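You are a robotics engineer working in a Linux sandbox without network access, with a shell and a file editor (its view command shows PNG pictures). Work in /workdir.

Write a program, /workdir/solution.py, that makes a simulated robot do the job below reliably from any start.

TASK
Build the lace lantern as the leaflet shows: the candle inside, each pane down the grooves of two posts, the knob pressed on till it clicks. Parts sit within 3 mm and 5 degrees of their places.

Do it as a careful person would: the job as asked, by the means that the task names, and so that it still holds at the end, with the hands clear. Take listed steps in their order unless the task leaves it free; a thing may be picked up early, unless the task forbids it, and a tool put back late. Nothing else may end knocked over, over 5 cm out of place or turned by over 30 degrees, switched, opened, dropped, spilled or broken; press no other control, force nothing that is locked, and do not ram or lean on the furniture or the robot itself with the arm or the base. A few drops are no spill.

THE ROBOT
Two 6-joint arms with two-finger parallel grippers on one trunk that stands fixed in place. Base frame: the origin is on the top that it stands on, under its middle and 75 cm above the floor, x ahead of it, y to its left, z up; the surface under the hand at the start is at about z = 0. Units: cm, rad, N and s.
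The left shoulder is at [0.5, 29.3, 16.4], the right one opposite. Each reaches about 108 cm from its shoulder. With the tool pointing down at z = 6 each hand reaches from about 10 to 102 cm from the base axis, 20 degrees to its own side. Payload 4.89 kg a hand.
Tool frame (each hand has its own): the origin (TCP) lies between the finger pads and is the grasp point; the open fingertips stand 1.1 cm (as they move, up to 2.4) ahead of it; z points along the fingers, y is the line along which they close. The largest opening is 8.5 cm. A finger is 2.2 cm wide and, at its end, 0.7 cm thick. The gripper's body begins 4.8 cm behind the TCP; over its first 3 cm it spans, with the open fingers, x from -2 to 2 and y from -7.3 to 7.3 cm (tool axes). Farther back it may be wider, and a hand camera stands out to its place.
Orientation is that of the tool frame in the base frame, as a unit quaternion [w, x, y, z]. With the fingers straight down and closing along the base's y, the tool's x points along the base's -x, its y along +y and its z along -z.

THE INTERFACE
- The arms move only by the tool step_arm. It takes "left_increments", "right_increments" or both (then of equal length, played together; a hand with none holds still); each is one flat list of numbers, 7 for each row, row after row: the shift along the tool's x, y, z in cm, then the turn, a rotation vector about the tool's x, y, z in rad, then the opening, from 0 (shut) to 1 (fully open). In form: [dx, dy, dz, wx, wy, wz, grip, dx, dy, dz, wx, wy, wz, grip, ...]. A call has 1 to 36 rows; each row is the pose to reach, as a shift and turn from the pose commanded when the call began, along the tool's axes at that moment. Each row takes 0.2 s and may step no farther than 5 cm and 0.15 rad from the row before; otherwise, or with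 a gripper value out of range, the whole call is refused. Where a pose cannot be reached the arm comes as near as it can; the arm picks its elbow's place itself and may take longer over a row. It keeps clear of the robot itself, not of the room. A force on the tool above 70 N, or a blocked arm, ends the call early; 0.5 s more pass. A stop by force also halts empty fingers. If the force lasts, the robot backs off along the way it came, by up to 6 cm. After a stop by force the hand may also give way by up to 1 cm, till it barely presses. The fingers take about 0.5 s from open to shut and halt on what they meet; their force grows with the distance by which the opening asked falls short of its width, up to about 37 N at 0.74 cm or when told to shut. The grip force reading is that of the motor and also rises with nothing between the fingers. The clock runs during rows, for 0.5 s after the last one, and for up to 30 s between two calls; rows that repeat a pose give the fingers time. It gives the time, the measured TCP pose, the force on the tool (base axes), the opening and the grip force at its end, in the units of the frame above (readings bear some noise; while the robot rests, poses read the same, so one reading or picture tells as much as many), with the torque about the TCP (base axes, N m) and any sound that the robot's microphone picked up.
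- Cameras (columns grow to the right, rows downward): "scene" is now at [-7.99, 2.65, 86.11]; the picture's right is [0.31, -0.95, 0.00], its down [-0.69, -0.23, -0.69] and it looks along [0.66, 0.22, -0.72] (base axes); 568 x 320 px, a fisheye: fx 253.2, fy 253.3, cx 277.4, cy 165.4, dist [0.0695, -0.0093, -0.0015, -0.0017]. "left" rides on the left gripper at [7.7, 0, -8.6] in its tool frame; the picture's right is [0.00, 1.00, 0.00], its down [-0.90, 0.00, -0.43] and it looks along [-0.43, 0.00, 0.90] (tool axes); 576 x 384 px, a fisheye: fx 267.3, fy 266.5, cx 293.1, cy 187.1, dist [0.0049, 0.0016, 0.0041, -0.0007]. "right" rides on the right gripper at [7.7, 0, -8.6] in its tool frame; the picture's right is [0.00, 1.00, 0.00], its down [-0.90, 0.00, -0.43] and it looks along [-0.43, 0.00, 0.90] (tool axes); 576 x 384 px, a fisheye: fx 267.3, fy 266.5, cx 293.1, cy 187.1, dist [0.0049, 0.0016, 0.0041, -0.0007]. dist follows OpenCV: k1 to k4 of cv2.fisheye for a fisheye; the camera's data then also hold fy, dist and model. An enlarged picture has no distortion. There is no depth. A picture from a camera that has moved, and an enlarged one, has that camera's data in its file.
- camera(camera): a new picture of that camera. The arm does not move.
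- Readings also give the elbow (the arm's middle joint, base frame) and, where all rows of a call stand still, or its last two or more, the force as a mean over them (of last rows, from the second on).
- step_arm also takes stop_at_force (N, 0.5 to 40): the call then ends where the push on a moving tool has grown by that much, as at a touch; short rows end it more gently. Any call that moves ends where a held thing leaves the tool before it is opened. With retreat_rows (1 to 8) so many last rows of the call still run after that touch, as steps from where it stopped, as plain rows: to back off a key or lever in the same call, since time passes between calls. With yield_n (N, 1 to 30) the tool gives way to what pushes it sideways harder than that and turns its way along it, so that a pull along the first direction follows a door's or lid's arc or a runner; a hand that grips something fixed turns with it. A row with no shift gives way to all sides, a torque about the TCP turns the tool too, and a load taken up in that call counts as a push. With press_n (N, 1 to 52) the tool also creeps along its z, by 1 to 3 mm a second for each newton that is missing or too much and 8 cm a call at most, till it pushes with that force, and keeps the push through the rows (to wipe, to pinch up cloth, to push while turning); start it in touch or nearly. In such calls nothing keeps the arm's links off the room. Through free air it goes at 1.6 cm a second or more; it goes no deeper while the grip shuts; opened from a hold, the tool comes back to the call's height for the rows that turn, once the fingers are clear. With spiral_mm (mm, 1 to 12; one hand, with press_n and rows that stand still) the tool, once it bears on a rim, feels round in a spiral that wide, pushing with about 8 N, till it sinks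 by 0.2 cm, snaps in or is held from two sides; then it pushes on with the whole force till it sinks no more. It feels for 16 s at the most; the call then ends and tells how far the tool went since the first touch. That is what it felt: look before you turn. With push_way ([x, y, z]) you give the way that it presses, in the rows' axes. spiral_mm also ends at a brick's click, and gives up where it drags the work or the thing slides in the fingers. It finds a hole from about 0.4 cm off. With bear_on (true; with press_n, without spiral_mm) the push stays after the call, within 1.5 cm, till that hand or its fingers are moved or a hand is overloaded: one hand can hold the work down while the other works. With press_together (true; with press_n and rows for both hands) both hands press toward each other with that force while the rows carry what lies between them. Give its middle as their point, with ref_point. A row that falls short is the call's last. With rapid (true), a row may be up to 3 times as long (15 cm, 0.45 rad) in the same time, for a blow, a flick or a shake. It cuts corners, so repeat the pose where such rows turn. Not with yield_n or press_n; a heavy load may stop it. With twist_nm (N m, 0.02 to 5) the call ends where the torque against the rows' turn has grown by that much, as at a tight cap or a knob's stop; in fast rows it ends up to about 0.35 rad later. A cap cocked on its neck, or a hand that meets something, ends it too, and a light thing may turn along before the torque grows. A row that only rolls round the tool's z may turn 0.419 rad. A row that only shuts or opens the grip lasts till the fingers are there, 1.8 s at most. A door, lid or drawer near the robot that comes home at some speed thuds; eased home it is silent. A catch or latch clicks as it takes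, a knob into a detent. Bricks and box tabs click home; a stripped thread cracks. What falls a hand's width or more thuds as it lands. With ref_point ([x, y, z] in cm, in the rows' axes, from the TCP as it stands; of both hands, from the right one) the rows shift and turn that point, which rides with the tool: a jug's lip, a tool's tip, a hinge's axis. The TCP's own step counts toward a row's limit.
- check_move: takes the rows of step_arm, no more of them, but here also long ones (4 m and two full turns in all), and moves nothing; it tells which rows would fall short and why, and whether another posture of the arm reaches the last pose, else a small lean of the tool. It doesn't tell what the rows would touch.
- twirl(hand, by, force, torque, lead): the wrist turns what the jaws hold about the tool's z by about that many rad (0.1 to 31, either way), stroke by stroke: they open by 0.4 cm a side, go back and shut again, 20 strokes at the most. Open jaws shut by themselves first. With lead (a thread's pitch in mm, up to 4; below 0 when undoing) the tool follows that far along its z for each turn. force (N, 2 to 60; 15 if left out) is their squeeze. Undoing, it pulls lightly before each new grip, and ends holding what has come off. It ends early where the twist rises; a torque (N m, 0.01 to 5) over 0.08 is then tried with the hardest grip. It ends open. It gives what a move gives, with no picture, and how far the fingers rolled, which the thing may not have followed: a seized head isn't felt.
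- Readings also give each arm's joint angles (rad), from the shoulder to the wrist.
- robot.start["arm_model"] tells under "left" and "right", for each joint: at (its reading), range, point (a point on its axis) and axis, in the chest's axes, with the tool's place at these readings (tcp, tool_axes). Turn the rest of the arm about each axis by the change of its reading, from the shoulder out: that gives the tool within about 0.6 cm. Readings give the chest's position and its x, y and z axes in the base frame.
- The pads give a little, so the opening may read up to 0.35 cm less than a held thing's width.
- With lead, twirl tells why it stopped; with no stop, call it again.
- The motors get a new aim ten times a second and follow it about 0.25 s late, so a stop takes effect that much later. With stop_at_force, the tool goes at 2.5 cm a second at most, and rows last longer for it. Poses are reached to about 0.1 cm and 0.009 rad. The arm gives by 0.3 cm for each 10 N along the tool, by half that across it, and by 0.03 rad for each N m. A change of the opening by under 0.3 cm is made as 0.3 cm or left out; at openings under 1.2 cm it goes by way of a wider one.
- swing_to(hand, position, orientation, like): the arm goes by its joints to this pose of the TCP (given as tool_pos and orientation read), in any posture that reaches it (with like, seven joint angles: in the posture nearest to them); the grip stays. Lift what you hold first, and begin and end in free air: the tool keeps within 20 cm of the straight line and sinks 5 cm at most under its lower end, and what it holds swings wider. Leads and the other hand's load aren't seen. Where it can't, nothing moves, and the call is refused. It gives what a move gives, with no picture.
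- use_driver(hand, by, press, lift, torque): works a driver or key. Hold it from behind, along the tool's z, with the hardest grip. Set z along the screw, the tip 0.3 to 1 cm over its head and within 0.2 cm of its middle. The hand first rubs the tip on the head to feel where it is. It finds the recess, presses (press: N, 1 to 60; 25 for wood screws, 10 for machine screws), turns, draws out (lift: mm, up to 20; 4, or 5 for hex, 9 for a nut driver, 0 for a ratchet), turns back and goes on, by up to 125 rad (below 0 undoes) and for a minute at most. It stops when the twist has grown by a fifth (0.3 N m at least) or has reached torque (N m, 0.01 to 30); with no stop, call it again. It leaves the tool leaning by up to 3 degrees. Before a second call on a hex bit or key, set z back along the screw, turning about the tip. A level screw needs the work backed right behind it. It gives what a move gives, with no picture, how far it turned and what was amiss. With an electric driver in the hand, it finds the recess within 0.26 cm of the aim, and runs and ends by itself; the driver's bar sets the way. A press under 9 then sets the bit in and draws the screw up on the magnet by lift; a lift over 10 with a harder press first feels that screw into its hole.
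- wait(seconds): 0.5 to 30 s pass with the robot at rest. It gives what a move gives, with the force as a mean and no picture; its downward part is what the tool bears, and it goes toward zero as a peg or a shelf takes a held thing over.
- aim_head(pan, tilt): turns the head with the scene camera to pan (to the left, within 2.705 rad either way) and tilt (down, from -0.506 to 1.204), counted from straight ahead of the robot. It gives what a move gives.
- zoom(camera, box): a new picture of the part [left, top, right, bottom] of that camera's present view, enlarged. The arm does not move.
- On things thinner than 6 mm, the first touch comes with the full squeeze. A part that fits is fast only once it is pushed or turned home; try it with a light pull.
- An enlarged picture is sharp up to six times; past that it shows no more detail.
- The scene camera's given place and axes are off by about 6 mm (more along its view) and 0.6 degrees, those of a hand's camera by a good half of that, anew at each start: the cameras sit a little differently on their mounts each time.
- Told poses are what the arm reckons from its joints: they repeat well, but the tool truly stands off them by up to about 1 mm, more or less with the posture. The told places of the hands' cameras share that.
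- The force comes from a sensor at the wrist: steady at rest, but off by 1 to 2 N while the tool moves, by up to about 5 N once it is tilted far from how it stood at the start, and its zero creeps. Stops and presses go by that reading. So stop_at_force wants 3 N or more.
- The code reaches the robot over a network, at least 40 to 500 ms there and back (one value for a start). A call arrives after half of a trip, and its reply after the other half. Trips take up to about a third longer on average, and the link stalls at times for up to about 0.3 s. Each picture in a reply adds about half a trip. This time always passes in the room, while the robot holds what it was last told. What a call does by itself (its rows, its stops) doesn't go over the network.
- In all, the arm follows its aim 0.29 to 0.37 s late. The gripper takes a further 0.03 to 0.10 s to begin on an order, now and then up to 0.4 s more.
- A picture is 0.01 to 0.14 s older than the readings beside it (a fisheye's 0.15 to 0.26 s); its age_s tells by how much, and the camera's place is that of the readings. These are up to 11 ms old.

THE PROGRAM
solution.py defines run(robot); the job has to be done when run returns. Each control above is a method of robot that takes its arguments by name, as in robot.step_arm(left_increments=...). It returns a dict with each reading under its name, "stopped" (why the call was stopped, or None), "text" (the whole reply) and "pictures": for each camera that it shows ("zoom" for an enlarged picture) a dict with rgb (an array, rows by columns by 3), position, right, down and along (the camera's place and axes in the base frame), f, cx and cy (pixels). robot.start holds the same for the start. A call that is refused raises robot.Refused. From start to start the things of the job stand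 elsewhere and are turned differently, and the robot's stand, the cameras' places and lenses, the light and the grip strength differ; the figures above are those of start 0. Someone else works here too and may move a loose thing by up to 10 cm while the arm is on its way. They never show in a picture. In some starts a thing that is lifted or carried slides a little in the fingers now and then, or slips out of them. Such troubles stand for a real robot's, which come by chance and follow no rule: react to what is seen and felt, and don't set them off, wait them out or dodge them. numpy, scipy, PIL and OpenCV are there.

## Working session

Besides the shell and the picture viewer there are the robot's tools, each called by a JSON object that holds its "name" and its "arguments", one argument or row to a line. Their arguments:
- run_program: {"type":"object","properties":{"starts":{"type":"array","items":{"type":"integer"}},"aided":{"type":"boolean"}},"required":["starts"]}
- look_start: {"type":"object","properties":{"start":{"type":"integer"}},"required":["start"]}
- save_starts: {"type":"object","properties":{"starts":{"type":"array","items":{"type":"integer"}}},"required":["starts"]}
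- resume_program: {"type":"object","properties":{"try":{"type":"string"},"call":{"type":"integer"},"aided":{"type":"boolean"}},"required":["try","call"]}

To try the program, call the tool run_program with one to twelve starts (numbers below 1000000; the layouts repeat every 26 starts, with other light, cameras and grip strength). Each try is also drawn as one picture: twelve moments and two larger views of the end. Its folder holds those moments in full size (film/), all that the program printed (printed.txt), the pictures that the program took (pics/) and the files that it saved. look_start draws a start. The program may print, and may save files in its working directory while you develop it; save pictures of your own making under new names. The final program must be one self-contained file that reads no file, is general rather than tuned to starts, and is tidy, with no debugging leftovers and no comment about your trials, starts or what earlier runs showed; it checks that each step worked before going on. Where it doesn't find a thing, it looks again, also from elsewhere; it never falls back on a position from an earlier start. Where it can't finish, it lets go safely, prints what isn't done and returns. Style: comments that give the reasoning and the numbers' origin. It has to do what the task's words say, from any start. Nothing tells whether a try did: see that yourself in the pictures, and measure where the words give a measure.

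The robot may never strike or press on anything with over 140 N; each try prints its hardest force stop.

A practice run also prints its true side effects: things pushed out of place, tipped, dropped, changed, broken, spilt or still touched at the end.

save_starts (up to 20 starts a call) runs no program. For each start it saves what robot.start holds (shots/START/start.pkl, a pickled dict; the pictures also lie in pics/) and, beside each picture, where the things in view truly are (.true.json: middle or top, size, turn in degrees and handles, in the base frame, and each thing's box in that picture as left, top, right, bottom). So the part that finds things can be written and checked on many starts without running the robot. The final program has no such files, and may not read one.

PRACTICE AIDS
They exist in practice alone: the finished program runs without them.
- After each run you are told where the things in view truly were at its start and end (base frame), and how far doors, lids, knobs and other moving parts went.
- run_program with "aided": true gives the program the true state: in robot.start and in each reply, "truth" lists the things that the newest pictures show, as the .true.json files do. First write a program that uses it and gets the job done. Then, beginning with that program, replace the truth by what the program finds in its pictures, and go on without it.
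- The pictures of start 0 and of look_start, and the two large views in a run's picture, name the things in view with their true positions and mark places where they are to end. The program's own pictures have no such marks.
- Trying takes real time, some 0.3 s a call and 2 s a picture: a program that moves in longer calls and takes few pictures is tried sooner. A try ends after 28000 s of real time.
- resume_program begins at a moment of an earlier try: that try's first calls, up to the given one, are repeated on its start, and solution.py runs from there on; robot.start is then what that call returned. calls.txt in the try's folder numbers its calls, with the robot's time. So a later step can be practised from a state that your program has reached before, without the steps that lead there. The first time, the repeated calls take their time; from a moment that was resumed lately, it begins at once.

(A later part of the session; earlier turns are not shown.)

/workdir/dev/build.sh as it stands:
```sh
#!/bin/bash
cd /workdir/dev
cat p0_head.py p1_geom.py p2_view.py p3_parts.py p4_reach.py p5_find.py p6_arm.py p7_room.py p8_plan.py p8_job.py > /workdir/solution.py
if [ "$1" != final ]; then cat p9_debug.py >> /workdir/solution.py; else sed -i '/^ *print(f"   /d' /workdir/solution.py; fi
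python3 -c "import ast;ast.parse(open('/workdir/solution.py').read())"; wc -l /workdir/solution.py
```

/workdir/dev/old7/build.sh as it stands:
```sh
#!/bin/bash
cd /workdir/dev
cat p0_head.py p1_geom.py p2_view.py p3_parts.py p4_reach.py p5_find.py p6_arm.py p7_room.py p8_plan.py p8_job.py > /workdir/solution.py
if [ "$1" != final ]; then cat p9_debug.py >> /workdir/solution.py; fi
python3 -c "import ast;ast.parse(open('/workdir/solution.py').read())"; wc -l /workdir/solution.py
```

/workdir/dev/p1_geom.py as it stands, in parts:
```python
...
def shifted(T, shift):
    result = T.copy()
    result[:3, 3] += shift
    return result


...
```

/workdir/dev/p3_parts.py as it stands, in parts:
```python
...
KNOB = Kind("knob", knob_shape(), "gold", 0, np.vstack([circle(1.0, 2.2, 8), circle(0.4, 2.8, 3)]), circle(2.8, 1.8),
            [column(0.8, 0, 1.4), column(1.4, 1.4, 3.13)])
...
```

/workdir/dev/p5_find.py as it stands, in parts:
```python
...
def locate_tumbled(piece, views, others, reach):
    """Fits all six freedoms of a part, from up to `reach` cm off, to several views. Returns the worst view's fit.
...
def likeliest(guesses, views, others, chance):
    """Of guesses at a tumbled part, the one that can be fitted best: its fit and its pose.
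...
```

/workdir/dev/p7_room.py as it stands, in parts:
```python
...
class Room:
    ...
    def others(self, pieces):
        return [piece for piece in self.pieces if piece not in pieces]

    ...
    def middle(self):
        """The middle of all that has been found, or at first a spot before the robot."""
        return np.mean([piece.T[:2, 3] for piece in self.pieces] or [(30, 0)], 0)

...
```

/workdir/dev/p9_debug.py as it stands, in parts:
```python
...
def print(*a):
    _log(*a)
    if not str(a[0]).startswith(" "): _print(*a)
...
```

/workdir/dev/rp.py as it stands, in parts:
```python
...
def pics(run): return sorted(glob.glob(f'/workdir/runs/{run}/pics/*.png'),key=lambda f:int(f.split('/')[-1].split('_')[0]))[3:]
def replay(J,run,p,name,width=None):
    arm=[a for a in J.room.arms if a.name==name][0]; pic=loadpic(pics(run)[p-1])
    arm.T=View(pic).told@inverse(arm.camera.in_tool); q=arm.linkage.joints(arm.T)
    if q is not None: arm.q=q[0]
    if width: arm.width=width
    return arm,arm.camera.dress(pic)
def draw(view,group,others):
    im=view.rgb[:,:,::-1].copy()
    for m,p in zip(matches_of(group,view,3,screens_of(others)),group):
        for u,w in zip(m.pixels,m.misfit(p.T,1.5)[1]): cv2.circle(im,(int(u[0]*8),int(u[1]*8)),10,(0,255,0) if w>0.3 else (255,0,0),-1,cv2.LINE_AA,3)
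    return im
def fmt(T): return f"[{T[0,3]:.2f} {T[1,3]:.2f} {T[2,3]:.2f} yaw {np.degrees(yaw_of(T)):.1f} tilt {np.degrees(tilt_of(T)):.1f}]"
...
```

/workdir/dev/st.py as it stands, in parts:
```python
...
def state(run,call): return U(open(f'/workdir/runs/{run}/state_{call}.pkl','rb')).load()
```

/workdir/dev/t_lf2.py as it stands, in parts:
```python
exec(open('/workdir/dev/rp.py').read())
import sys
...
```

```bash
cd /workdir/dev && sed -n 1,110p p8_job.py; sed -n 330,470p p5_find.py; cat rp.py st.py
```

```text
# --------------------------------------------------------------------------
# The job
# --------------------------------------------------------------------------

# Where a part lands on the rim of its seat, the next tries are this far aside: a socket takes it from 0.15 cm off.
NUDGES = [(0, 0), (0, 0), (0.13, 0.13), (-0.13, -0.13), (0.13, -0.13), (-0.13, 0.13),
          (0.3, 0), (-0.3, 0), (0, 0.3), (0, -0.3)]


class Job:
    def __init__(self, robot):
        self.room = Room(robot)
        self.planner = Planner(self.room)

    # ---- looking closely

    def inspect(self, arm, group, reach):
        """Measures a thing at rest, or one stored part, with a hand's camera. If it has gone, finds it anew."""
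        room, piece = self.room, group[0]
        view = arm.camera.enlarge(points_of(group), reach + 0.5)
        tumbled = not piece.holder and not piece.stands()
        if piece.holder:
            fit = locate_stored(piece, view, room.others(group))
        elif tumbled:
            fit = locate_tumbled(piece, [view], room.others(group), 0.12)
        else:
            fit = locate_standing(group, view, reach, room.others(group))
            room.lay_flat(group)
        if fit < 0.4:
            if tumbled:
                piece.astray = True
            else:
                room.refind(room.group(piece), arm.camera)
            raise Trouble(f"the {piece.kind.name} isn't where it was")
        return view

    def face(self, post, view):
        """Turns a post's pose by the quarters that bring its grooves where the picture shows them."""
        first, fits = post.T, []
        for T in turns(4):
            post.T = first @ T
            fit = locate([post], view, post.T, (0.1, 0.1, 0, 0, 0, 0), self.room.others([post]), (0, 0, 0, 0, 0, 0.03))
            fits.append((fit, post.T, post.place @ T if post.holder else None))
        _, post.T, post.place = best_of(fits)

    def sight(self, plan, reach):
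        """Measures the part in the hand and its holder in one picture, so that the camera's errors cancel."""
        room, arm, piece, holder = self.room, plan.arm, plan.piece, plan.seat.holder
        group = room.group(holder) if holder else []
        view = arm.camera.enlarge(points_of(group + [piece]), 1.5)
        fit = locate_held(piece, view, arm.T @ raised(arm.grasp.reach), group)
        sunk = (Piece(piece.kind, arm.T @ arm.first_hold).middle() - piece.middle())[2]
        # Caught by its rim alone, a pane also rolls about the fingertips, which can't be measured edge on.
        if piece.kind is PANE and (sunk > 3 or fit < 0.45) and not arm.regripped:
            self.regrip(arm)
            raise Trouble("the pane had slid too far in the fingers")
        if fit < 0.3:
            piece.T = arm.T @ arm.hold
            raise Trouble(f"the {piece.kind.name} doesn't show in the hand")
        # Nothing pushes a part up into the hand, so a fit that says so has caught on other edges.
        if sunk < -0.8:
            piece.T = arm.T @ arm.hold
        arm.hold = inverse(arm.T) @ piece.T
        # Sunk in the fingers, it only leaves the hand higher up; turned or moved aside, it needs a new plan.
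        aside = (inverse(arm.hold) - arm.grasp.T)[:2, 3]
        if np.linalg.norm(aside) > 1 or np.linalg.norm(turn_of(arm.hold @ arm.grasp.T)) > 0.15:
            raise Trouble(f"the {piece.kind.name} has turned in the fingers")
        shown = exposure(group, view, screens_of(room.others(group))) if holder else 0
        if shown > 0.6:
            before = holder.T
            fit = follow_up(group, view, holder.T, [(reach, reach, 0, 0, 0, reach / 20)], room.others(group),
                            (0.1, 0.1, 0, 0, 0, 0.005))
            # Moved along one of its sides, the base still matches two of its edges, which is worth nearly 0.4.
            if fit < 0.42:
                move_together(group, before @ inverse(holder.T))
                # Just over the seat, the part and its shadow cover too much for a poor fit to mean anything.
                if shown > 0.9 and reach > 0.5:
                    room.refind(group, arm.camera)
                    raise Trouble(f"the {holder.kind.name} isn't where it was")

    def outlook(self, plan):
        """A tool pose over the seat, or some way aside where the load would hide the holder from the camera."""
        room, arm = self.room, plan.arm
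        T = self.over(plan, plan.seat.hover + ABOVE)
        for aside in (0, 3, -5, 6, -9) if plan.seat.holder else ():
            candidate = shifted(T, aside * unit(T[:3, 0] * (1, 1, 0)))
            lens = arm.camera.lens(candidate)
            lens.screens = Piece(plan.piece.kind, candidate @ arm.hold).solids()
            if exposure(room.group(plan.seat.holder), lens, []) > 0.9 and (
                    not aside or room.clearance(arm).rating([candidate])[1] is not None):
                return candidate
        return T

    def confirm(self, arm, piece, least):
        """Whether a part shows, with a fit over `least`, within 3 mm and 5 degrees of where it is entered."""
        room, group = self.room, self.room.group(piece)
        view = arm.camera.enlarge(points_of(group), 1.0)
        if piece.holder:
            follow_up(group, view, group[0].T, [(0.4, 0.4, 0, 0, 0, 0.02)], room.others(group),
                      (0.2, 0.2, 0, 0, 0, 0.01))
        meant, play = piece.T, (0.15, 0.15, 0.15, 0.03, 0.03, 0.05 if piece.kind.period else 0)
        fit = follow_up([piece], view, pose(piece.middle()), [(0.2, 0.2, 0, 0, 0, 0)], room.others([piece]), play)
        there, piece.T = piece.lies_at(meant), meant
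        print(f"   confirm {piece.kind.name} fit {fit:.2f} {there} col {coloured([piece], view, room.others([piece])):.2f}")
        # From straight above, the rim of the cup's empty seat has much the same outline as the cup.
        return fit > least and there and (piece.kind is not CUP or coloured([piece], view, room.others([piece])) > 0.2)

    # ---- handling
    outer = np.max([depth.min(1) for depth in depths(found[:, :3] + 0.2 * found[:, 3:])], 0) < 0
    return found[outer, :3][:120] - kind.height / 2 * UP, found[outer, 3:][:120]


def relief(pieces):
    """For each cell of the table, the height at which something that falls there comes to rest."""
    heights = np.zeros(TABLE.shape[:2], np.float32)
    for T, half in (b for piece in pieces if piece.kind is not LEAFLET for b in piece.blocks()):
        corners = carry(T, half * list(itertools.product((-1, 1), repeat=3)))
        hull = cv2.convexHull(np.rint((corners - TABLE[0, 0])[:, 1::-1] / CELL).astype(np.int32))
        heights = np.maximum(heights, cv2.fillConvexPoly(np.zeros_like(heights), hull, float(corners[:, 2].max())))
    return heights


def tumbled_hunches(kind, looks, heights, spot, allowed, chance):
    """Poses, best first, in which a part that fell near `spot` would explain the votes in all `looks`.

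    Random poses are drawn along the lines of sight to the part's colour: upright, on the side or upside
    down. The best of each sort are improved by ever smaller random changes. `allowed` tests positions."""
    points, normals = surface(kind, chance)

    def score(positions, turns):
        axes = turns.as_matrix()
        world = positions[:, None] + points @ axes.transpose(0, 2, 1)
        total = 0
        for view, votes in looks:
            # Weighted so, the sum runs over the part's silhouette, which on average is a quarter of its surface.
            facing = np.maximum(np.einsum("nij,ni->nj", axes, unit(view.eye - positions)) @ normals.T, 0)
            total += 4 * np.mean(facing * sample(votes, view.project(world)), 1) / len(looks)
        # It has to rest on something, and can't be inside anything.
        over = world[..., 2] - sample(heights, (world - TABLE[0, 0])[..., 1::-1] / CELL)
        afloat = np.clip(np.abs(over).min(1) - (1.0 if kind is ROOF else 0.2), 0, 3)
        inside = np.mean(np.clip(-over, 0, 1), 1) + 0.3 * np.maximum(-world[..., 2].min(1), 0)
        return total - 0.15 * afloat - inside - 0.004 * np.linalg.norm(positions[:, :2] - spot, axis=1)

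    seeds = [np.zeros((0, 3))]
    for view, votes in looks:
        pixels = np.argwhere(votes > 0.5)[:, ::-1]
        if len(pixels):
            lifts = chance.uniform(0, kind.height / 2 + 1, 2000) + np.maximum(chance.uniform(-20, 20, 2000), 0)
            aside = chance.normal(0, 4 if kind is FRAME else 0.3, (2000, 3)) * (1, 1, 0)    # a frame's middle is empty
            seeds.append(view.on_plane(chance.choice(pixels, 2000), lifts) + aside)
    seeds, found = np.vstack(seeds), []
    seeds = seeds[allowed(seeds)]
    # The frame is the same both ways up, and the roof comes to rest on an eave and its pin.
    for tip in {FRAME: (0, QUARTER), ROOF: (0, 2.37)}.get(kind, (0, QUARTER, np.pi)) if len(seeds) else ():
        spins = chance.integers(4, size=len(seeds)) * QUARTER, chance.uniform(0, 2 * np.pi, len(seeds))
        turns = Rotation.from_euler("zyz", np.c_[spins[0], np.full(len(seeds), tip), spins[1]])
        best = np.argsort(-score(seeds, turns))[:10]
        positions, turns = seeds[best], turns[best]
        for size in np.geomspace(1, 0.06, 20):
            steps = chance.normal(0, size, (len(best), 30, 6)) * (0.8, 0.8, 0.5, 0.12, 0.12, 0.25)
            steps[:, 0] = 0
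            moved = (positions[:, None] + steps[..., :3]).reshape(-1, 3)
            turned = Rotation.from_rotvec(steps[..., 3:].reshape(-1, 3)) * turns[np.repeat(np.arange(len(best)), 30)]
            scores = score(moved, turned).reshape(len(best), 30)
            winners = scores.argmax(1) + 30 * np.arange(len(best))
            positions, turns = moved[winners], turned[winners]
        found += [(value, pose(position, turn) @ pose(-kind.height / 2 * UP))
                  for value, position, turn in zip(scores.max(1), positions, turns.as_rotvec())]
    return [T for value, T in sorted(found, key=lambda entry: -entry[0]) if value > 0.15]


def locate_tumbled(piece, views, others, reach):
    """Fits all six freedoms of a part, from up to `reach` cm off, to several views. Returns the worst view's fit.

    Views from different postures disagree by some 2 mm, so all but the last may see it a little aside."""
    first, frame, around = piece.T, pose(piece.middle()), screens_of(others)
    slack = np.repeat([reach, reach / 2] + [0.15] * (len(views) - 1) + [0], 3)

    def place(x):
        piece.T = frame @ pose(x[:3], x[3:6]) @ inverse(frame) @ first
        return [shifted(piece.T, aside) for aside in x[6:].reshape(-1, 3)]

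    scale, x = np.mean([view.pixels_per_cm(frame[:3, 3]) for view in views]), np.zeros(len(slack))
    for spread in np.geomspace(max(0.6 * reach * scale, 1.5), np.hypot(0.7, 0.02 * scale), 5):
        matches = [Match(view, piece.kind.shape, T, 2 * spread + 1.5, around) for view, T in zip(views, place(x))]
        x = settle(matches, place, x, slack, spread, 3)
    return min(agreement([Piece(piece.kind, T)], view, around) for view, T in zip(views, place(x)))


def likeliest(guesses, views, others, chance):
    """Of guesses at a tumbled part, the one that can be fitted best: its fit and its pose.

    A fit may settle on neighbouring edges, so the best one is shaken and fitted again a few times.
    Upside down, the cup has no edge that it doesn't have upright, so upright poses get a head start."""
    def rated(guess, reach):
        return locate_tumbled(guess, views, others, reach) + 0.06 * (tilt_of(guess.T) < 0.6), guess.T

    fit, T = best_of(rated(guess, 0.4) for guess in guesses)
    for shake in chance.normal(0, 1, (12, 6)) * np.repeat([0.3, 0.05], 3):
        fit, T = best_of([(fit, T), rated(Piece(guesses[0].kind, T @ pose(shake[:3], shake[3:])), 0.2)])
    return fit, T


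def table_colour(view):
    """The table top's log ratios of red and of blue to green: it is the commonest brown before the robot.
    Such wood has about a third more red than green and a quarter less blue; a camera's cast shifts that a little."""
    points = TABLE[::4, ::4].reshape(-1, 3)
    points = points[np.linalg.norm(points - (30, 0, 0), axis=1) < 70]
    log = np.log(sample(view.smooth, view.project(points[view.shows(points)])) + 4)
    ratios = log[:, [0, 2]] - log[:, [1]]
    brown = np.all(np.abs(ratios - (0.32, -0.29)) < 0.14, axis=1)
    return np.median(ratios[brown], axis=0) if brown.sum() > 20 else np.array([0.3, -0.27])


def table_corner(wood):
    """The pose of the table's far right corner, where the walls meet: x points ahead along the right
    wall. It is the corner that takes in the most cells seen as wood (above 0) and the fewest seen as
    something else; those count less, as things on the table aren't wood either."""
    points, votes = TABLE[::2, ::2].reshape(-1, 3), np.clip(wood[::2, ::2].ravel(), -0.15, 1)
    best = -np.inf, None
    for yaw in np.radians(np.arange(-40, 41)):
        local = points @ level(0, 0, 0, yaw)[:3, :3]
        total = np.histogram2d(local[:, 0], -local[:, 1], np.arange(-160, 161), weights=votes)[0].cumsum(0).cumsum(1)
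        ahead, right = np.unravel_index(total.argmax(), total.shape)
        if total.max() > best[0]:
            best = total.max(), level(0, 0, 0, yaw) @ pose((ahead - 159, 159 - right, 0))
    return best[1]
exec(open('/workdir/dev/st.py').read())
import glob,re
def pics(run): return sorted(glob.glob(f'/workdir/runs/{run}/pics/*.png'),key=lambda f:int(f.split('/')[-1].split('_')[0]))[3:]
def replay(J,run,p,name,width=None):
    arm=[a for a in J.room.arms if a.name==name][0]; pic=loadpic(pics(run)[p-1])
    arm.T=View(pic).told@inverse(arm.camera.in_tool); q=arm.linkage.joints(arm.T)
    if q is not None: arm.q=q[0]
    if width: arm.width=width
    return arm,arm.camera.dress(pic)
def draw(view,group,others):
    im=view.rgb[:,:,::-1].copy()
    for m,p in zip(matches_of(group,view,3,screens_of(others)),group):
        for u,w in zip(m.pixels,m.misfit(p.T,1.5)[1]): cv2.circle(im,(int(u[0]*8),int(u[1]*8)),10,(0,255,0) if w>0.3 else (255,0,0),-1,cv2.LINE_AA,3)
    return im
def fmt(T): return f"[{T[0,3]:.2f} {T[1,3]:.2f} {T[2,3]:.2f} yaw {np.degrees(yaw_of(T)):.1f} tilt {np.degrees(tilt_of(T)):.1f}]"
def pane_looks(run):
    """(state call, arm, picture of the rack look, picture of the close look)"""
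    out=[];st=None
    for l in open(f'/workdir/runs/{run}/log.txt'):
        m=re.search(r' c(\d+) STATE',l)
        if m: st=int(m[1]); first=None
        m=re.search(r'fetch pane (\w+)',l)
        if m: name=m[1]
        m=re.search(r'anding#\d+ p(\d+) pane rack',l)
        if m and st: first=int(m[1])
        m=re.search(r'stored#\d+ p(\d+) panex1 fit ([\d.]+).*-> \[(\S+) (\S+)',l)
        if m and st and first: out.append((st,name,first,int(m[1]),float(m[2]),np.array([float(m[3]),float(m[4])])))
    return out
from lib import *
import pickle
class U(pickle.Unpickler):
    def persistent_load(self,p):
        if p[0]=='kind': return next(k for k in globals().values() if isinstance(k,Kind) and k.name==p[1])
        if p[0]=='step': return next(k for k in STEPS if k.kind.name==p[1])
        return None if p[0] in('robot','img') else globals()[p[1]]
def state(run,call): return U(open(f'/workdir/runs/{run}/state_{call}.pkl','rb')).load()
```

```bash
cd /workdir; ls runs | tail -15; ls runs/045_start209; grep -n -i "knob" runs/045_start209/log.txt | tail -40
```

```text
042_start201
043_start197
044_start197
045_start202
045_start203
045_start204
045_start205
045_start206
045_start207
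045_start208
045_start209
045_start210
045_start211
045_start212
045_start213
L001.jpg
L002.jpg
L003.jpg
L004.jpg
L005.jpg
L006.jpg
L007.jpg
L008.jpg
L009.jpg
L010.jpg
L011.jpg
L012.jpg
L013.jpg
L014.jpg
L015.jpg
L016.jpg
L017.jpg
L018.jpg
L019.jpg
L020.jpg
L021.jpg
L022.jpg
L023.jpg
L024.jpg
L025.jpg
L026.jpg
L027.jpg
L028.jpg
L029.jpg
L030.jpg
L031.jpg
L032.jpg
L033.jpg
L034.jpg
L035.jpg
L036.jpg
L037.jpg
L038.jpg
L039.jpg
L040.jpg
L041.jpg
L042.jpg
L043.jpg
L044.jpg
L045.jpg
L046.jpg
L047.jpg
L048.jpg
L049.jpg
L050.jpg
L051.jpg
L052.jpg
L053.jpg
L054.jpg
L055.jpg
L056.jpg
L057.jpg
L058.jpg
L059.jpg
L060.jpg
L061.jpg
L062.jpg
L063.jpg
L064.jpg
L065.jpg
L066.jpg
L067.jpg
L068.jpg
L069.jpg
L070.jpg
L071.jpg
L072.jpg
L073.jpg
L074.jpg
L075.jpg
L076.jpg
L077.jpg
L078.jpg
L079.jpg
L080.jpg
L081.jpg
L082.jpg
L083.jpg
L084.jpg
L085.jpg
L086.jpg
L087.jpg
L088.jpg
L089.jpg
L090.jpg
L091.jpg
L092.jpg
L093.jpg
L094.jpg
L095.jpg
L096.jpg
L097.jpg
L098.jpg
L099.jpg
L100.jpg
L101.jpg
L102.jpg
L103.jpg
L104.jpg
L105.jpg
L106.jpg
L107.jpg
L108.jpg
L109.jpg
L110.jpg
L111.jpg
L112.jpg
L113.jpg
L114.jpg
L115.jpg
L116.jpg
L117.jpg
L118.jpg
L119.jpg
L120.jpg
L121.jpg
L122.jpg
L123.jpg
L124.jpg
L125.jpg
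L126.jpg
L127.jpg
L128.jpg
L129.jpg
L130.jpg
L131.jpg
L132.jpg
L133.jpg
calls.txt
film
film.png
log.txt
pics
printed.txt
seek_334.pkl
seek_348.pkl
seek_362.pkl
solution.py
state_116.pkl
state_137.pkl
state_160.pkl
state_183.pkl
state_206.pkl
state_229.pkl
state_252.pkl
state_273.pkl
state_28.pkl
state_294.pkl
state_334.pkl
state_348.pkl
state_362.pkl
state_51.pkl
state_74.pkl
state_95.pkl
215: 482.1 c305 scan scene missing ['knob']
216: 488.3 c308 scan left missing ['knob']
217: 488.3 c310   anding#119 p93 knobx1 fit 0.30 col 0.92 d [ 0.41 -0.14 -0.01] [0. 0. 0.] -> [21.41 -30.64 -0.01 yaw 0.0 tilt 0.0]
218: 488.3 c310    try knob left fit 0.30 plain True at [ 21.41 -30.64]
219: 494.6 c312 scan right missing ['knob']
220: 494.6 c314   anding#120 p95 knobx1 fit 0.31 col 0.75 d [-0.26  0.21 -0.02] [0. 0. 0.] -> [21.24 -30.29 -0.02 yaw 0.0 tilt 0.0]
221: 494.6 c314    try knob right fit 0.31 plain True at [ 21.24 -30.29]
222: 494.6 c314 scan scene missing ['knob']
223: 494.6 c316   anding#121 p97 knobx1 fit 0.33 col 0.83 d [-0.45  0.22  0.  ] [0. 0. 0.] -> [21.55 -30.28 0.00 yaw 0.0 tilt 0.0]
224: 494.6 c316    try knob scene fit 0.33 plain True at [ 21.55 -30.28]
225: 501.0 c318 scan right missing ['knob']
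226: 501.0 c320   anding#122 p99 knobx1 fit 0.24 col 0.51 d [0.61 0.05 0.01] [0. 0. 0.] -> [22.61 -30.95 0.01 yaw 0.0 tilt 0.0]
227: 501.0 c320    try knob right fit 0.24 plain True at [ 22.61 -30.95]
228: 506.3 c322 scan right missing ['knob']
229: 506.3 c324   anding#123 p101 knobx1 fit 0.33 col 0.79 d [ 0.55 -0.29  0.01] [0. 0. 0.] -> [22.05 -31.29 0.01 yaw 0.0 tilt 0.0]
230: 506.3 c324    try knob right fit 0.33 plain True at [ 22.05 -31.29]
231: 506.3 c324 scan scene missing ['knob']
232: 506.3 c325 Trying again: the knob isn't where it was.
233: 510.8 c330    seek knob close 1 fit 0.00 [22.27 -32.11 1.68 yaw -131.9 tilt 81.2] False
234: 515.0 c334    seek knob close 2 fit 0.56 [22.14 -30.84 0.17 yaw 146.1 tilt 30.1] [20.19 -29.48 1.76 yaw -131.1 tilt 88.3]
235: 515.0 c334 SOUGHT knob [20.19 -29.48 1.76 yaw -40.9 tilt 88.3] true tilt 92 middle [ 21.38 -30.5    1.72] looks 4
238: 515.0 c334 STATE knob
239: 515.0 c334 fetch knob right [22.64 -31.60 2.50 yaw 139.1 tilt 57.3]
240: 523.7 c339 Trying again: the knob isn't where it was.
241: 527.1 c344    seek knob close 1 fit 0.00 [21.05 -30.88 3.15 yaw 120.1 tilt 13.1] False
242: 531.3 c348    seek knob close 2 fit 0.53 [21.25 -32.32 0.61 yaw 7.0 tilt 61.7] [20.07 -29.48 1.72 yaw -163.0 tilt 88.7]
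243: 531.3 c348 SOUGHT knob [20.07 -29.48 1.72 yaw -40.4 tilt 88.7] true tilt 91 middle [ 21.26 -30.49   1.69] looks 4
246: 531.3 c348 STATE knob
247: 531.3 c348 fetch knob right [22.53 -31.57 2.48 yaw 139.6 tilt 56.9]
248: 539.5 c353 Trying again: the knob isn't where it was.
249: 543.0 c358    seek knob close 1 fit 0.00 [21.04 -30.34 3.21 yaw 68.8 tilt 16.0] False
250: 546.9 c362    seek knob close 2 fit 0.52 [20.13 -29.45 2.03 yaw 128.9 tilt 69.0] [20.00 -29.63 1.48 yaw 55.9 tilt 88.8]
251: 546.9 c362 SOUGHT knob [20.00 -29.63 1.48 yaw -40.7 tilt 88.8] true tilt 91 middle [ 21.19 -30.65   1.45] looks 4
254: 546.9 c362 STATE knob
255: 546.9 c362 fetch knob right [22.45 -31.74 2.24 yaw 139.3 tilt 56.8]
256: 564.8 c374 deliver knob right to base width 2.76 [30.24 -5.01 23.73 yaw -108.9 tilt 34.4]
257: 575.1 c379   e_held#130 p119 knobx1 fit 0.62 col 0.52 d [0.11 0.03 0.06] [ 2. 42. -2.] -> [30.47 -4.32 25.42 yaw -109.2 tilt 2.2]
259: 579.2 c382   e_held#132 p120 knobx1 fit 0.63 col 0.61 d [-0.01 -0.03  0.02] [ 1.  1. -1.] -> [30.49 -4.31 22.46 yaw -108.6 tilt 0.1]
261: 584.0 c384    touched knob proud 0.36 aside (0, 0) force [-0.2  0.3 -0.3]
263: 595.2 c389 The lantern is built, and the knob has clicked.
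```

```bash
cd /workdir/dev && grep -n "" ../runs/045_start209/calls.txt | sed -n 332,372p | cut -c1-200; ls ../runs/045_start209/pics | sort -n | tail -30 | tr '\n' ' '; sed -n 110,215p p8_job.py
```

```text
332:332 515.0 s step_arm
333:333 515.2 s camera
334:334 515.8 s zoom
335:335 518.4 s check_move
336:336 520.3 s step_arm
337:337 520.5 s check_move
338:338 523.7 s step_arm
339:339 523.9 s zoom
340:340 524.2 s check_move
341:341 526.1 s step_arm
342:342 527.1 s step_arm
343:343 527.3 s camera
344:344 527.9 s zoom
345:345 528.4 s check_move
346:346 531.3 s step_arm
347:347 531.5 s camera
348:348 532.0 s zoom
349:349 534.6 s check_move
350:350 537.5 s step_arm
351:351 537.7 s check_move
352:352 539.5 s step_arm
353:353 539.7 s zoom
354:354 540.0 s check_move
355:355 541.9 s step_arm
356:356 543.0 s step_arm
357:357 543.1 s camera
358:358 543.7 s zoom
359:359 544.2 s check_move
360:360 546.9 s step_arm
361:361 547.1 s camera
362:362 547.7 s zoom
363:363 550.5 s check_move
364:364 552.9 s step_arm
365:365 553.1 s check_move
366:366 555.0 s step_arm
367:367 555.2 s zoom
368:368 555.5 s check_move
369:369 557.2 s step_arm
370:370 557.4 s zoom
371:371 558.8 s step_arm
372:372 561.0 s step_arm
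375_zoom.json 375_zoom.png 380_zoom.json 380_zoom.png 384_right.json 384_right.png 385_zoom.json 385_zoom.png 388_left.json 388_left.png 389_zoom.json 389_zoom.png 395_zoom.json 395_zoom.png 399_right.json 399_right.png 400_zoom.json 400_zoom.png 403_left.json 403_left.png 404_zoom.json 404_zoom.png 409_zoom.json 409_zoom.png 412_zoom.json 412_zoom.png 422_zoom.json 422_zoom.png 425_zoom.json 425_zoom.png     # ---- handling

    @staticmethod
    def over(plan, height, aside=(0, 0)):
        """The tool pose that holds the part so high over its seat."""
        return shifted(plan.seat.pose(), (*aside, height)) @ inverse(plan.arm.hold)

    def fetch(self, plan, replan):
        """Takes up a part. `replan` chooses the grasp again once the part has been seen from near by."""
        room, arm, step = self.room, plan.arm, plan.step
        room.make_way(arm.partner, plan.path)
        arm.opening = step.opening
        room.travel(arm, plan.piece.T @ plan.grasp.T @ raised(-plan.grasp.back - FAR))
        group = room.group(plan.piece)
        view = self.inspect(arm, group, 3.0 if group[0].kind is RACK else 2.0)
        for post in (piece for piece in group if piece.kind is POST):
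            self.face(post, view)
        plan = replan()
        if plan is None:
            raise Trouble(f"the {step.kind.name} needs another plan")
        piece, grasp = plan.piece, plan.grasp
        room.make_way(arm.partner, plan.path)
        room.travel(arm, piece.T @ grasp.T @ raised(-grasp.back))
        self.inspect(arm, [piece], 0.6)

        T = piece.T @ grasp.T
        arm.go(T @ raised(1 - grasp.back))
        if arm.feel(T, 8, 0.5):
            arm.go(T @ raised(-grasp.back))
            raise Trouble(f"the fingers met something on their way to the {step.kind.name}")
        arm.grip(0.0)
        # The pads give by up to 0.35 cm.
        if not step.width - min(0.45, 0.7 * step.width) < arm.width < step.width + 0.3:
            arm.grip(step.opening)
            arm.go(T @ raised(-grasp.back))
            raise Trouble(f"the fingers missed the {step.kind.name}")
        arm.load, arm.grasp, arm.held_width, arm.regripped = piece, copy.copy(grasp), arm.width, False
        arm.hold = arm.first_hold = inverse(grasp.T)
        way = piece.T[:3, 2] if piece.holder else UP
        piece.holder = None
        arm.go(shifted(arm.aim, step.rise * way), 0.8)
        return plan

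    def regrip(self, arm):
        """Takes a full hold of a pane again. It is stood on the table, where it rights itself, and the
        fingers, just open, slide down over it."""
        pane, proper, arm.regripped = arm.load, arm.first_hold, True
        arm.hold = proper @ raised(-3.8)        # as low as it can hang
        pane.T = arm.T @ arm.hold
        plan = self.planner.to_table(pane, [arm], self.planner.bare_spots(pane))
        if plan is None:
            return
        self.room.make_way(arm.partner, plan.path)
        self.room.travel(arm, self.over(plan, 2.5))
        arm.hold = proper
        # Pushing with 12 N, the hand springs down by 0.4 cm as the grip eases, which keeps the rim between the pads.
        arm.feel(self.over(plan, -0.5), 12, 0.3)
        arm.opening = 1.4
        if all(arm.feel(self.over(plan, 0), 8, 0.3) for _ in range(3)):
            arm.hold = inverse(arm.T) @ shifted(pane.T, -pane.T[2, 3] * UP)
        arm.grip(0.0)
        view = arm.camera.enlarge(pane.points(), 2.5)
        locate_edge_on(pane, view, pane.T, [ladder(2.5, 0.05), [0], [0]], (0.02, 0, 0), 0)
        arm.hold = arm.first_hold = inverse(arm.T) @ pane.T
        print(f"   regripped at {_fmt(pane.T)} meant {_fmt(plan.seat.pose())} width {arm.width}")
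        arm.go(shifted(arm.aim, 3 * UP), 0.8)

    def lower(self, plan, aside, strict):
        """Feels a part down into its seat. Returns whether it has come to a stop in its guide;
        if `strict`, that also has to be at the expected height."""
        arm, piece, hover = plan.arm, plan.piece, plan.seat.hover

        def proud():
            return piece.T[2, 3] - plan.seat.pose()[2, 3]

        arm.go(self.over(plan, hover - 0.3, aside), 0.5)
        # A long way down the grooves may go faster between its entry and its end.
        stages = [(hover - 2.5, 6, 0.2), (2.0, 8, 0.45)] if hover > 5 else []
        for height, force, pace in stages + [(-0.8, 6, 0.2)]:
            if arm.feel(self.over(plan, height, aside), force, pace):
                break
        else:
            arm.go(self.over(plan, hover, aside), 0.5)
            raise Trouble(f"nothing bears the {piece.kind.name} where it should stand")
        print(f"   touched {piece.kind.name} proud {proud():.2f} aside {aside} force {arm.force}")
        if not plan.seat.holder:
            return True
        if proud() > min(plan.step.entered, hover - 1.2):
            return False
        if piece.kind is KNOB:
            # Push fits want up to 30 N, and at that the arm gives by 0.9 cm.
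            arm.heard = ""
            arm.feel(self.over(plan, -1.3, aside), 32, 0.08)
            return "snap" in arm.heard or "click" in arm.heard
        if proud() > 0.2:
            arm.feel(self.over(plan, -0.5, aside), 8, 0.15)
            print(f"   pushed proud {proud():.2f} force {arm.force}")
        return not strict or proud() < 0.25

    def release(self, arm):
        step, arm.load = STEP_OF[arm.load.kind], None
        arm.grip(step.opening)
        arm.go(arm.aim @ raised(-arm.grasp.back - 1), 1.2)

    def deliver(self, plan):
        """Brings the part in the hand to its seat and lets it go there."""
```

```bash
cd /workdir/dev && cat > t_tmp.py <<'E'
exec(open('/workdir/dev/rp.py').read())
run='045_start209'
import os
P=[os.path.basename(p) for p in pics(run)]
ims=[]
for call,name in ((334,'380_zoom.png'),(348,'395_zoom.png'),(362,'409_zoom.png'),(362,'412_zoom.png')):
  for reach in (0.12,0.25,0.4,0.6,'lik'):
    J=state(run,call)
    k=[p for p in J.room.pieces if p.kind is KNOB][0]
    arm,view=replay(J,run,P.index(name)+1,'right')
    m0=k.middle()
    if reach=='lik':
        fit,k.T=likeliest([k],[view],J.room.others([k]),np.random.default_rng(0))
    else: fit=locate_tumbled(k,[view],J.room.others([k]),reach)
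    print(call,name,reach,round(fit,2),fmt(k.T),np.round(k.middle(),2),np.round(k.middle()-m0,2))
    ims.append(cv2.resize(draw(view,[k],J.room.others([k])),(320,240)))
cv2.imwrite('s1.png',np.vstack([np.hstack(ims[i:i+5]) for i in range(0,len(ims),5)]))
E
python3 t_tmp.py
```

```text
334 380_zoom.png 0.12 0.56 [20.21 -29.57 1.57 yaw -44.3 tilt 90.3] [ 21.4  -30.59   1.56] [ 0.02 -0.08 -0.15]
334 380_zoom.png 0.25 0.56 [20.20 -29.56 1.55 yaw -51.7 tilt 90.5] [ 21.39 -30.58   1.54] [ 0.01 -0.07 -0.18]
334 380_zoom.png 0.4 0.56 [20.19 -29.56 1.55 yaw -58.2 tilt 90.4] [ 21.38 -30.57   1.53] [ 0.01 -0.07 -0.18]
334 380_zoom.png 0.6 0.56 [20.18 -29.55 1.53 yaw -120.6 tilt 90.5] [ 21.37 -30.56   1.51] [-0.01 -0.06 -0.2 ]
334 380_zoom.png lik 0.56 [20.19 -29.56 1.55 yaw -58.2 tilt 90.4] [ 21.38 -30.57   1.53] [ 0.01 -0.07 -0.18]
348 395_zoom.png 0.12 0.24 [20.15 -29.49 1.66 yaw 138.6 tilt 89.0] [ 21.32 -30.52   1.69] [ 0.06 -0.03  0.  ]
348 395_zoom.png 0.25 0.56 [20.23 -29.57 1.52 yaw 148.1 tilt 89.7] [ 21.42 -30.58   1.53] [ 0.16 -0.09 -0.16]
348 395_zoom.png 0.4 0.56 [20.24 -29.57 1.54 yaw -61.5 tilt 90.2] [ 21.43 -30.59   1.54] [ 0.17 -0.09 -0.15]
348 395_zoom.png 0.6 0.56 [20.23 -29.57 1.54 yaw -121.1 tilt 90.3] [ 21.42 -30.58   1.53] [ 0.16 -0.09 -0.16]
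348 395_zoom.png lik 0.56 [20.24 -29.57 1.54 yaw -61.5 tilt 90.2] [ 21.43 -30.59   1.54] [ 0.17 -0.09 -0.15]
362 409_zoom.png 0.12 0.58 [20.20 -29.54 1.49 yaw -41.2 tilt 90.4] [ 21.39 -30.56   1.47] [0.2  0.09 0.03]
362 409_zoom.png 0.25 0.58 [20.21 -29.55 1.51 yaw -45.2 tilt 90.3] [ 21.4  -30.58   1.5 ] [0.21 0.08 0.05]
362 409_zoom.png 0.4 0.58 [20.22 -29.56 1.51 yaw -26.6 tilt 90.2] [ 21.4  -30.58   1.5 ] [0.21 0.07 0.06]
362 409_zoom.png 0.6 0.55 [20.19 -29.54 1.47 yaw 42.2 tilt 90.4] [ 21.38 -30.56   1.46] [0.19 0.09 0.02]
362 409_zoom.png lik 0.58 [20.24 -29.58 1.56 yaw -88.6 tilt 90.9] [ 21.43 -30.6    1.53] [0.24 0.05 0.09]
362 412_zoom.png 0.12 0.58 [20.20 -29.56 1.59 yaw -41.8 tilt 91.4] [ 21.38 -30.59   1.55] [0.19 0.06 0.11]
362 412_zoom.png 0.25 0.59 [20.23 -29.58 1.64 yaw -42.9 tilt 91.3] [ 21.41 -30.61   1.6 ] [0.22 0.04 0.16]
362 412_zoom.png 0.4 0.59 [20.23 -29.59 1.65 yaw -36.3 tilt 91.2] [ 21.41 -30.62   1.62] [0.22 0.03 0.17]
362 412_zoom.png 0.6 0.58 [20.21 -29.57 1.61 yaw 3.0 tilt 91.4] [ 21.39 -30.6    1.57] [0.2  0.05 0.12]
362 412_zoom.png lik 0.59 [20.23 -29.59 1.65 yaw -36.3 tilt 91.2] [ 21.41 -30.62   1.62] [0.22 0.03 0.17]
```

```bash
cd /workdir/dev && cat ed.py | head -30; grep -n "def best_of" -A6 p*.py; python3 - <<'E'
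s=open('p8_job.py').read()
old="""            fit = locate_tumbled(piece, [view], room.others(group), 0.12)
"""
new="""            # One view tells little of the distance, so the fit is given more room only where it needs it.
            fit = locate_tumbled(piece, [view], room.others(group), 0.12)
            if fit < 0.4:
                fit = locate_tumbled(piece, [view], room.others(group), 0.3)
"""
assert s.count(old)==1
open('p8_job.py','w').write(s.replace(old,new))
E
cat > t_tmp.py <<'E'
exec(open('/workdir/dev/rp.py').read())
run='045_start209'
import os
P=[os.path.basename(p) for p in pics(run)]
rng=np.random.default_rng(1)
ok=[0,0]
for i in range(30):
    call,name=((334,'380_zoom.png'),(348,'395_zoom.png'),(362,'409_zoom.png'))[i%3]
    J=state(run,call)
    k=[p for p in J.room.pieces if p.kind is KNOB][0]
    arm,view=replay(J,run,P.index(name)+1,'right')
    k.T=shifted(k.T,rng.normal(0,0.12,3))
    fit=f0=locate_tumbled(k,[view],J.room.others([k]),0.12)
    if fit<0.4: fit=locate_tumbled(k,[view],J.room.others([k]),0.3)
    ok[0]+=f0>=0.4; ok[1]+=fit>=0.4
    print(call,round(f0,2),round(fit,2),np.round(k.middle(),2))
print(ok)
E
python3 t_tmp.py
```

```text
def sub(f, a, b):
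    f='/workdir/dev/'+f; s=open(f).read(); assert s.count(a)==1, (f,a,s.count(a)); open(f,'w').write(s.replace(a,b))
def cut(f, a, b, new):
    """replace from marker a up to (not including) marker b"""
    f='/workdir/dev/'+f; s=open(f).read(); assert s.count(a)==1,(f,a,s.count(a)); i=s.index(a); j=s.index(b,i+1) if b else len(s); open(f,'w').write(s[:i]+new+s[j:])
p5_find.py:16:def best_of(results):
p5_find.py-17-    """Of results that begin with how well they fit, the best."""
p5_find.py-18-    return max(results, key=lambda result: result[0])
p5_find.py-19-
p5_find.py-20-
p5_find.py-21-def assign(pieces, poses):
p5_find.py-22-    for piece, T in zip(pieces, poses):
334 0.17 0.56 [ 21.39 -30.58   1.54]
348 0.18 0.43 [ 21.47 -30.65   1.76]
362 0.57 0.57 [ 21.38 -30.56   1.46]
334 0.56 0.56 [ 21.41 -30.6    1.59]
348 0.24 0.56 [ 21.42 -30.58   1.53]
362 0.57 0.57 [ 21.39 -30.56   1.47]
334 0.55 0.55 [ 21.4  -30.59   1.58]
348 0.19 0.43 [ 21.48 -30.65   1.76]
362 0.11 0.17 [ 20.96 -30.8    1.32]
334 0.43 0.43 [ 21.42 -30.62   1.69]
348 0.57 0.57 [ 21.46 -30.62   1.59]
362 0.58 0.58 [ 21.41 -30.59   1.52]
334 0.56 0.56 [ 21.42 -30.61   1.59]
348 0.56 0.56 [ 21.43 -30.59   1.54]
362 0.21 0.58 [ 21.4  -30.58   1.5 ]
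334 0.56 0.56 [ 21.39 -30.58   1.55]
348 0.24 0.56 [ 21.42 -30.59   1.54]
362 0.57 0.57 [ 21.36 -30.54   1.43]
334 0.55 0.55 [ 21.46 -30.65   1.67]
348 0.56 0.56 [ 21.43 -30.59   1.54]
362 0.57 0.57 [ 21.37 -30.55   1.44]
334 0.54 0.54 [ 21.38 -30.58   1.56]
348 0.55 0.55 [ 21.39 -30.55   1.47]
362 0.57 0.57 [ 21.37 -30.55   1.45]
334 0.21 0.56 [ 21.39 -30.58   1.55]
348 0.56 0.56 [ 21.41 -30.57   1.51]
362 0.19 0.58 [ 21.41 -30.58   1.51]
334 0.56 0.56 [ 21.4  -30.59   1.56]
348 0.56 0.56 [ 21.41 -30.57   1.52]
362 0.57 0.57 [ 21.39 -30.56   1.48]
[np.int64(21), np.int64(29)]
```

```bash
cd /workdir/dev && ls resume.txt 2>/dev/null; ./build.sh final && python3 unused.py; awk 'length>120' ../solution.py; grep -n "_fmt\|open(\|pickle\|truth" ../solution.py; cp ../solution.py final_046.py; md5sum ../solution.py
```

```text
2543 /workdir/solution.py
global _ 635
dec836006e00afa34046715b7261cfbf  ../solution.py
```

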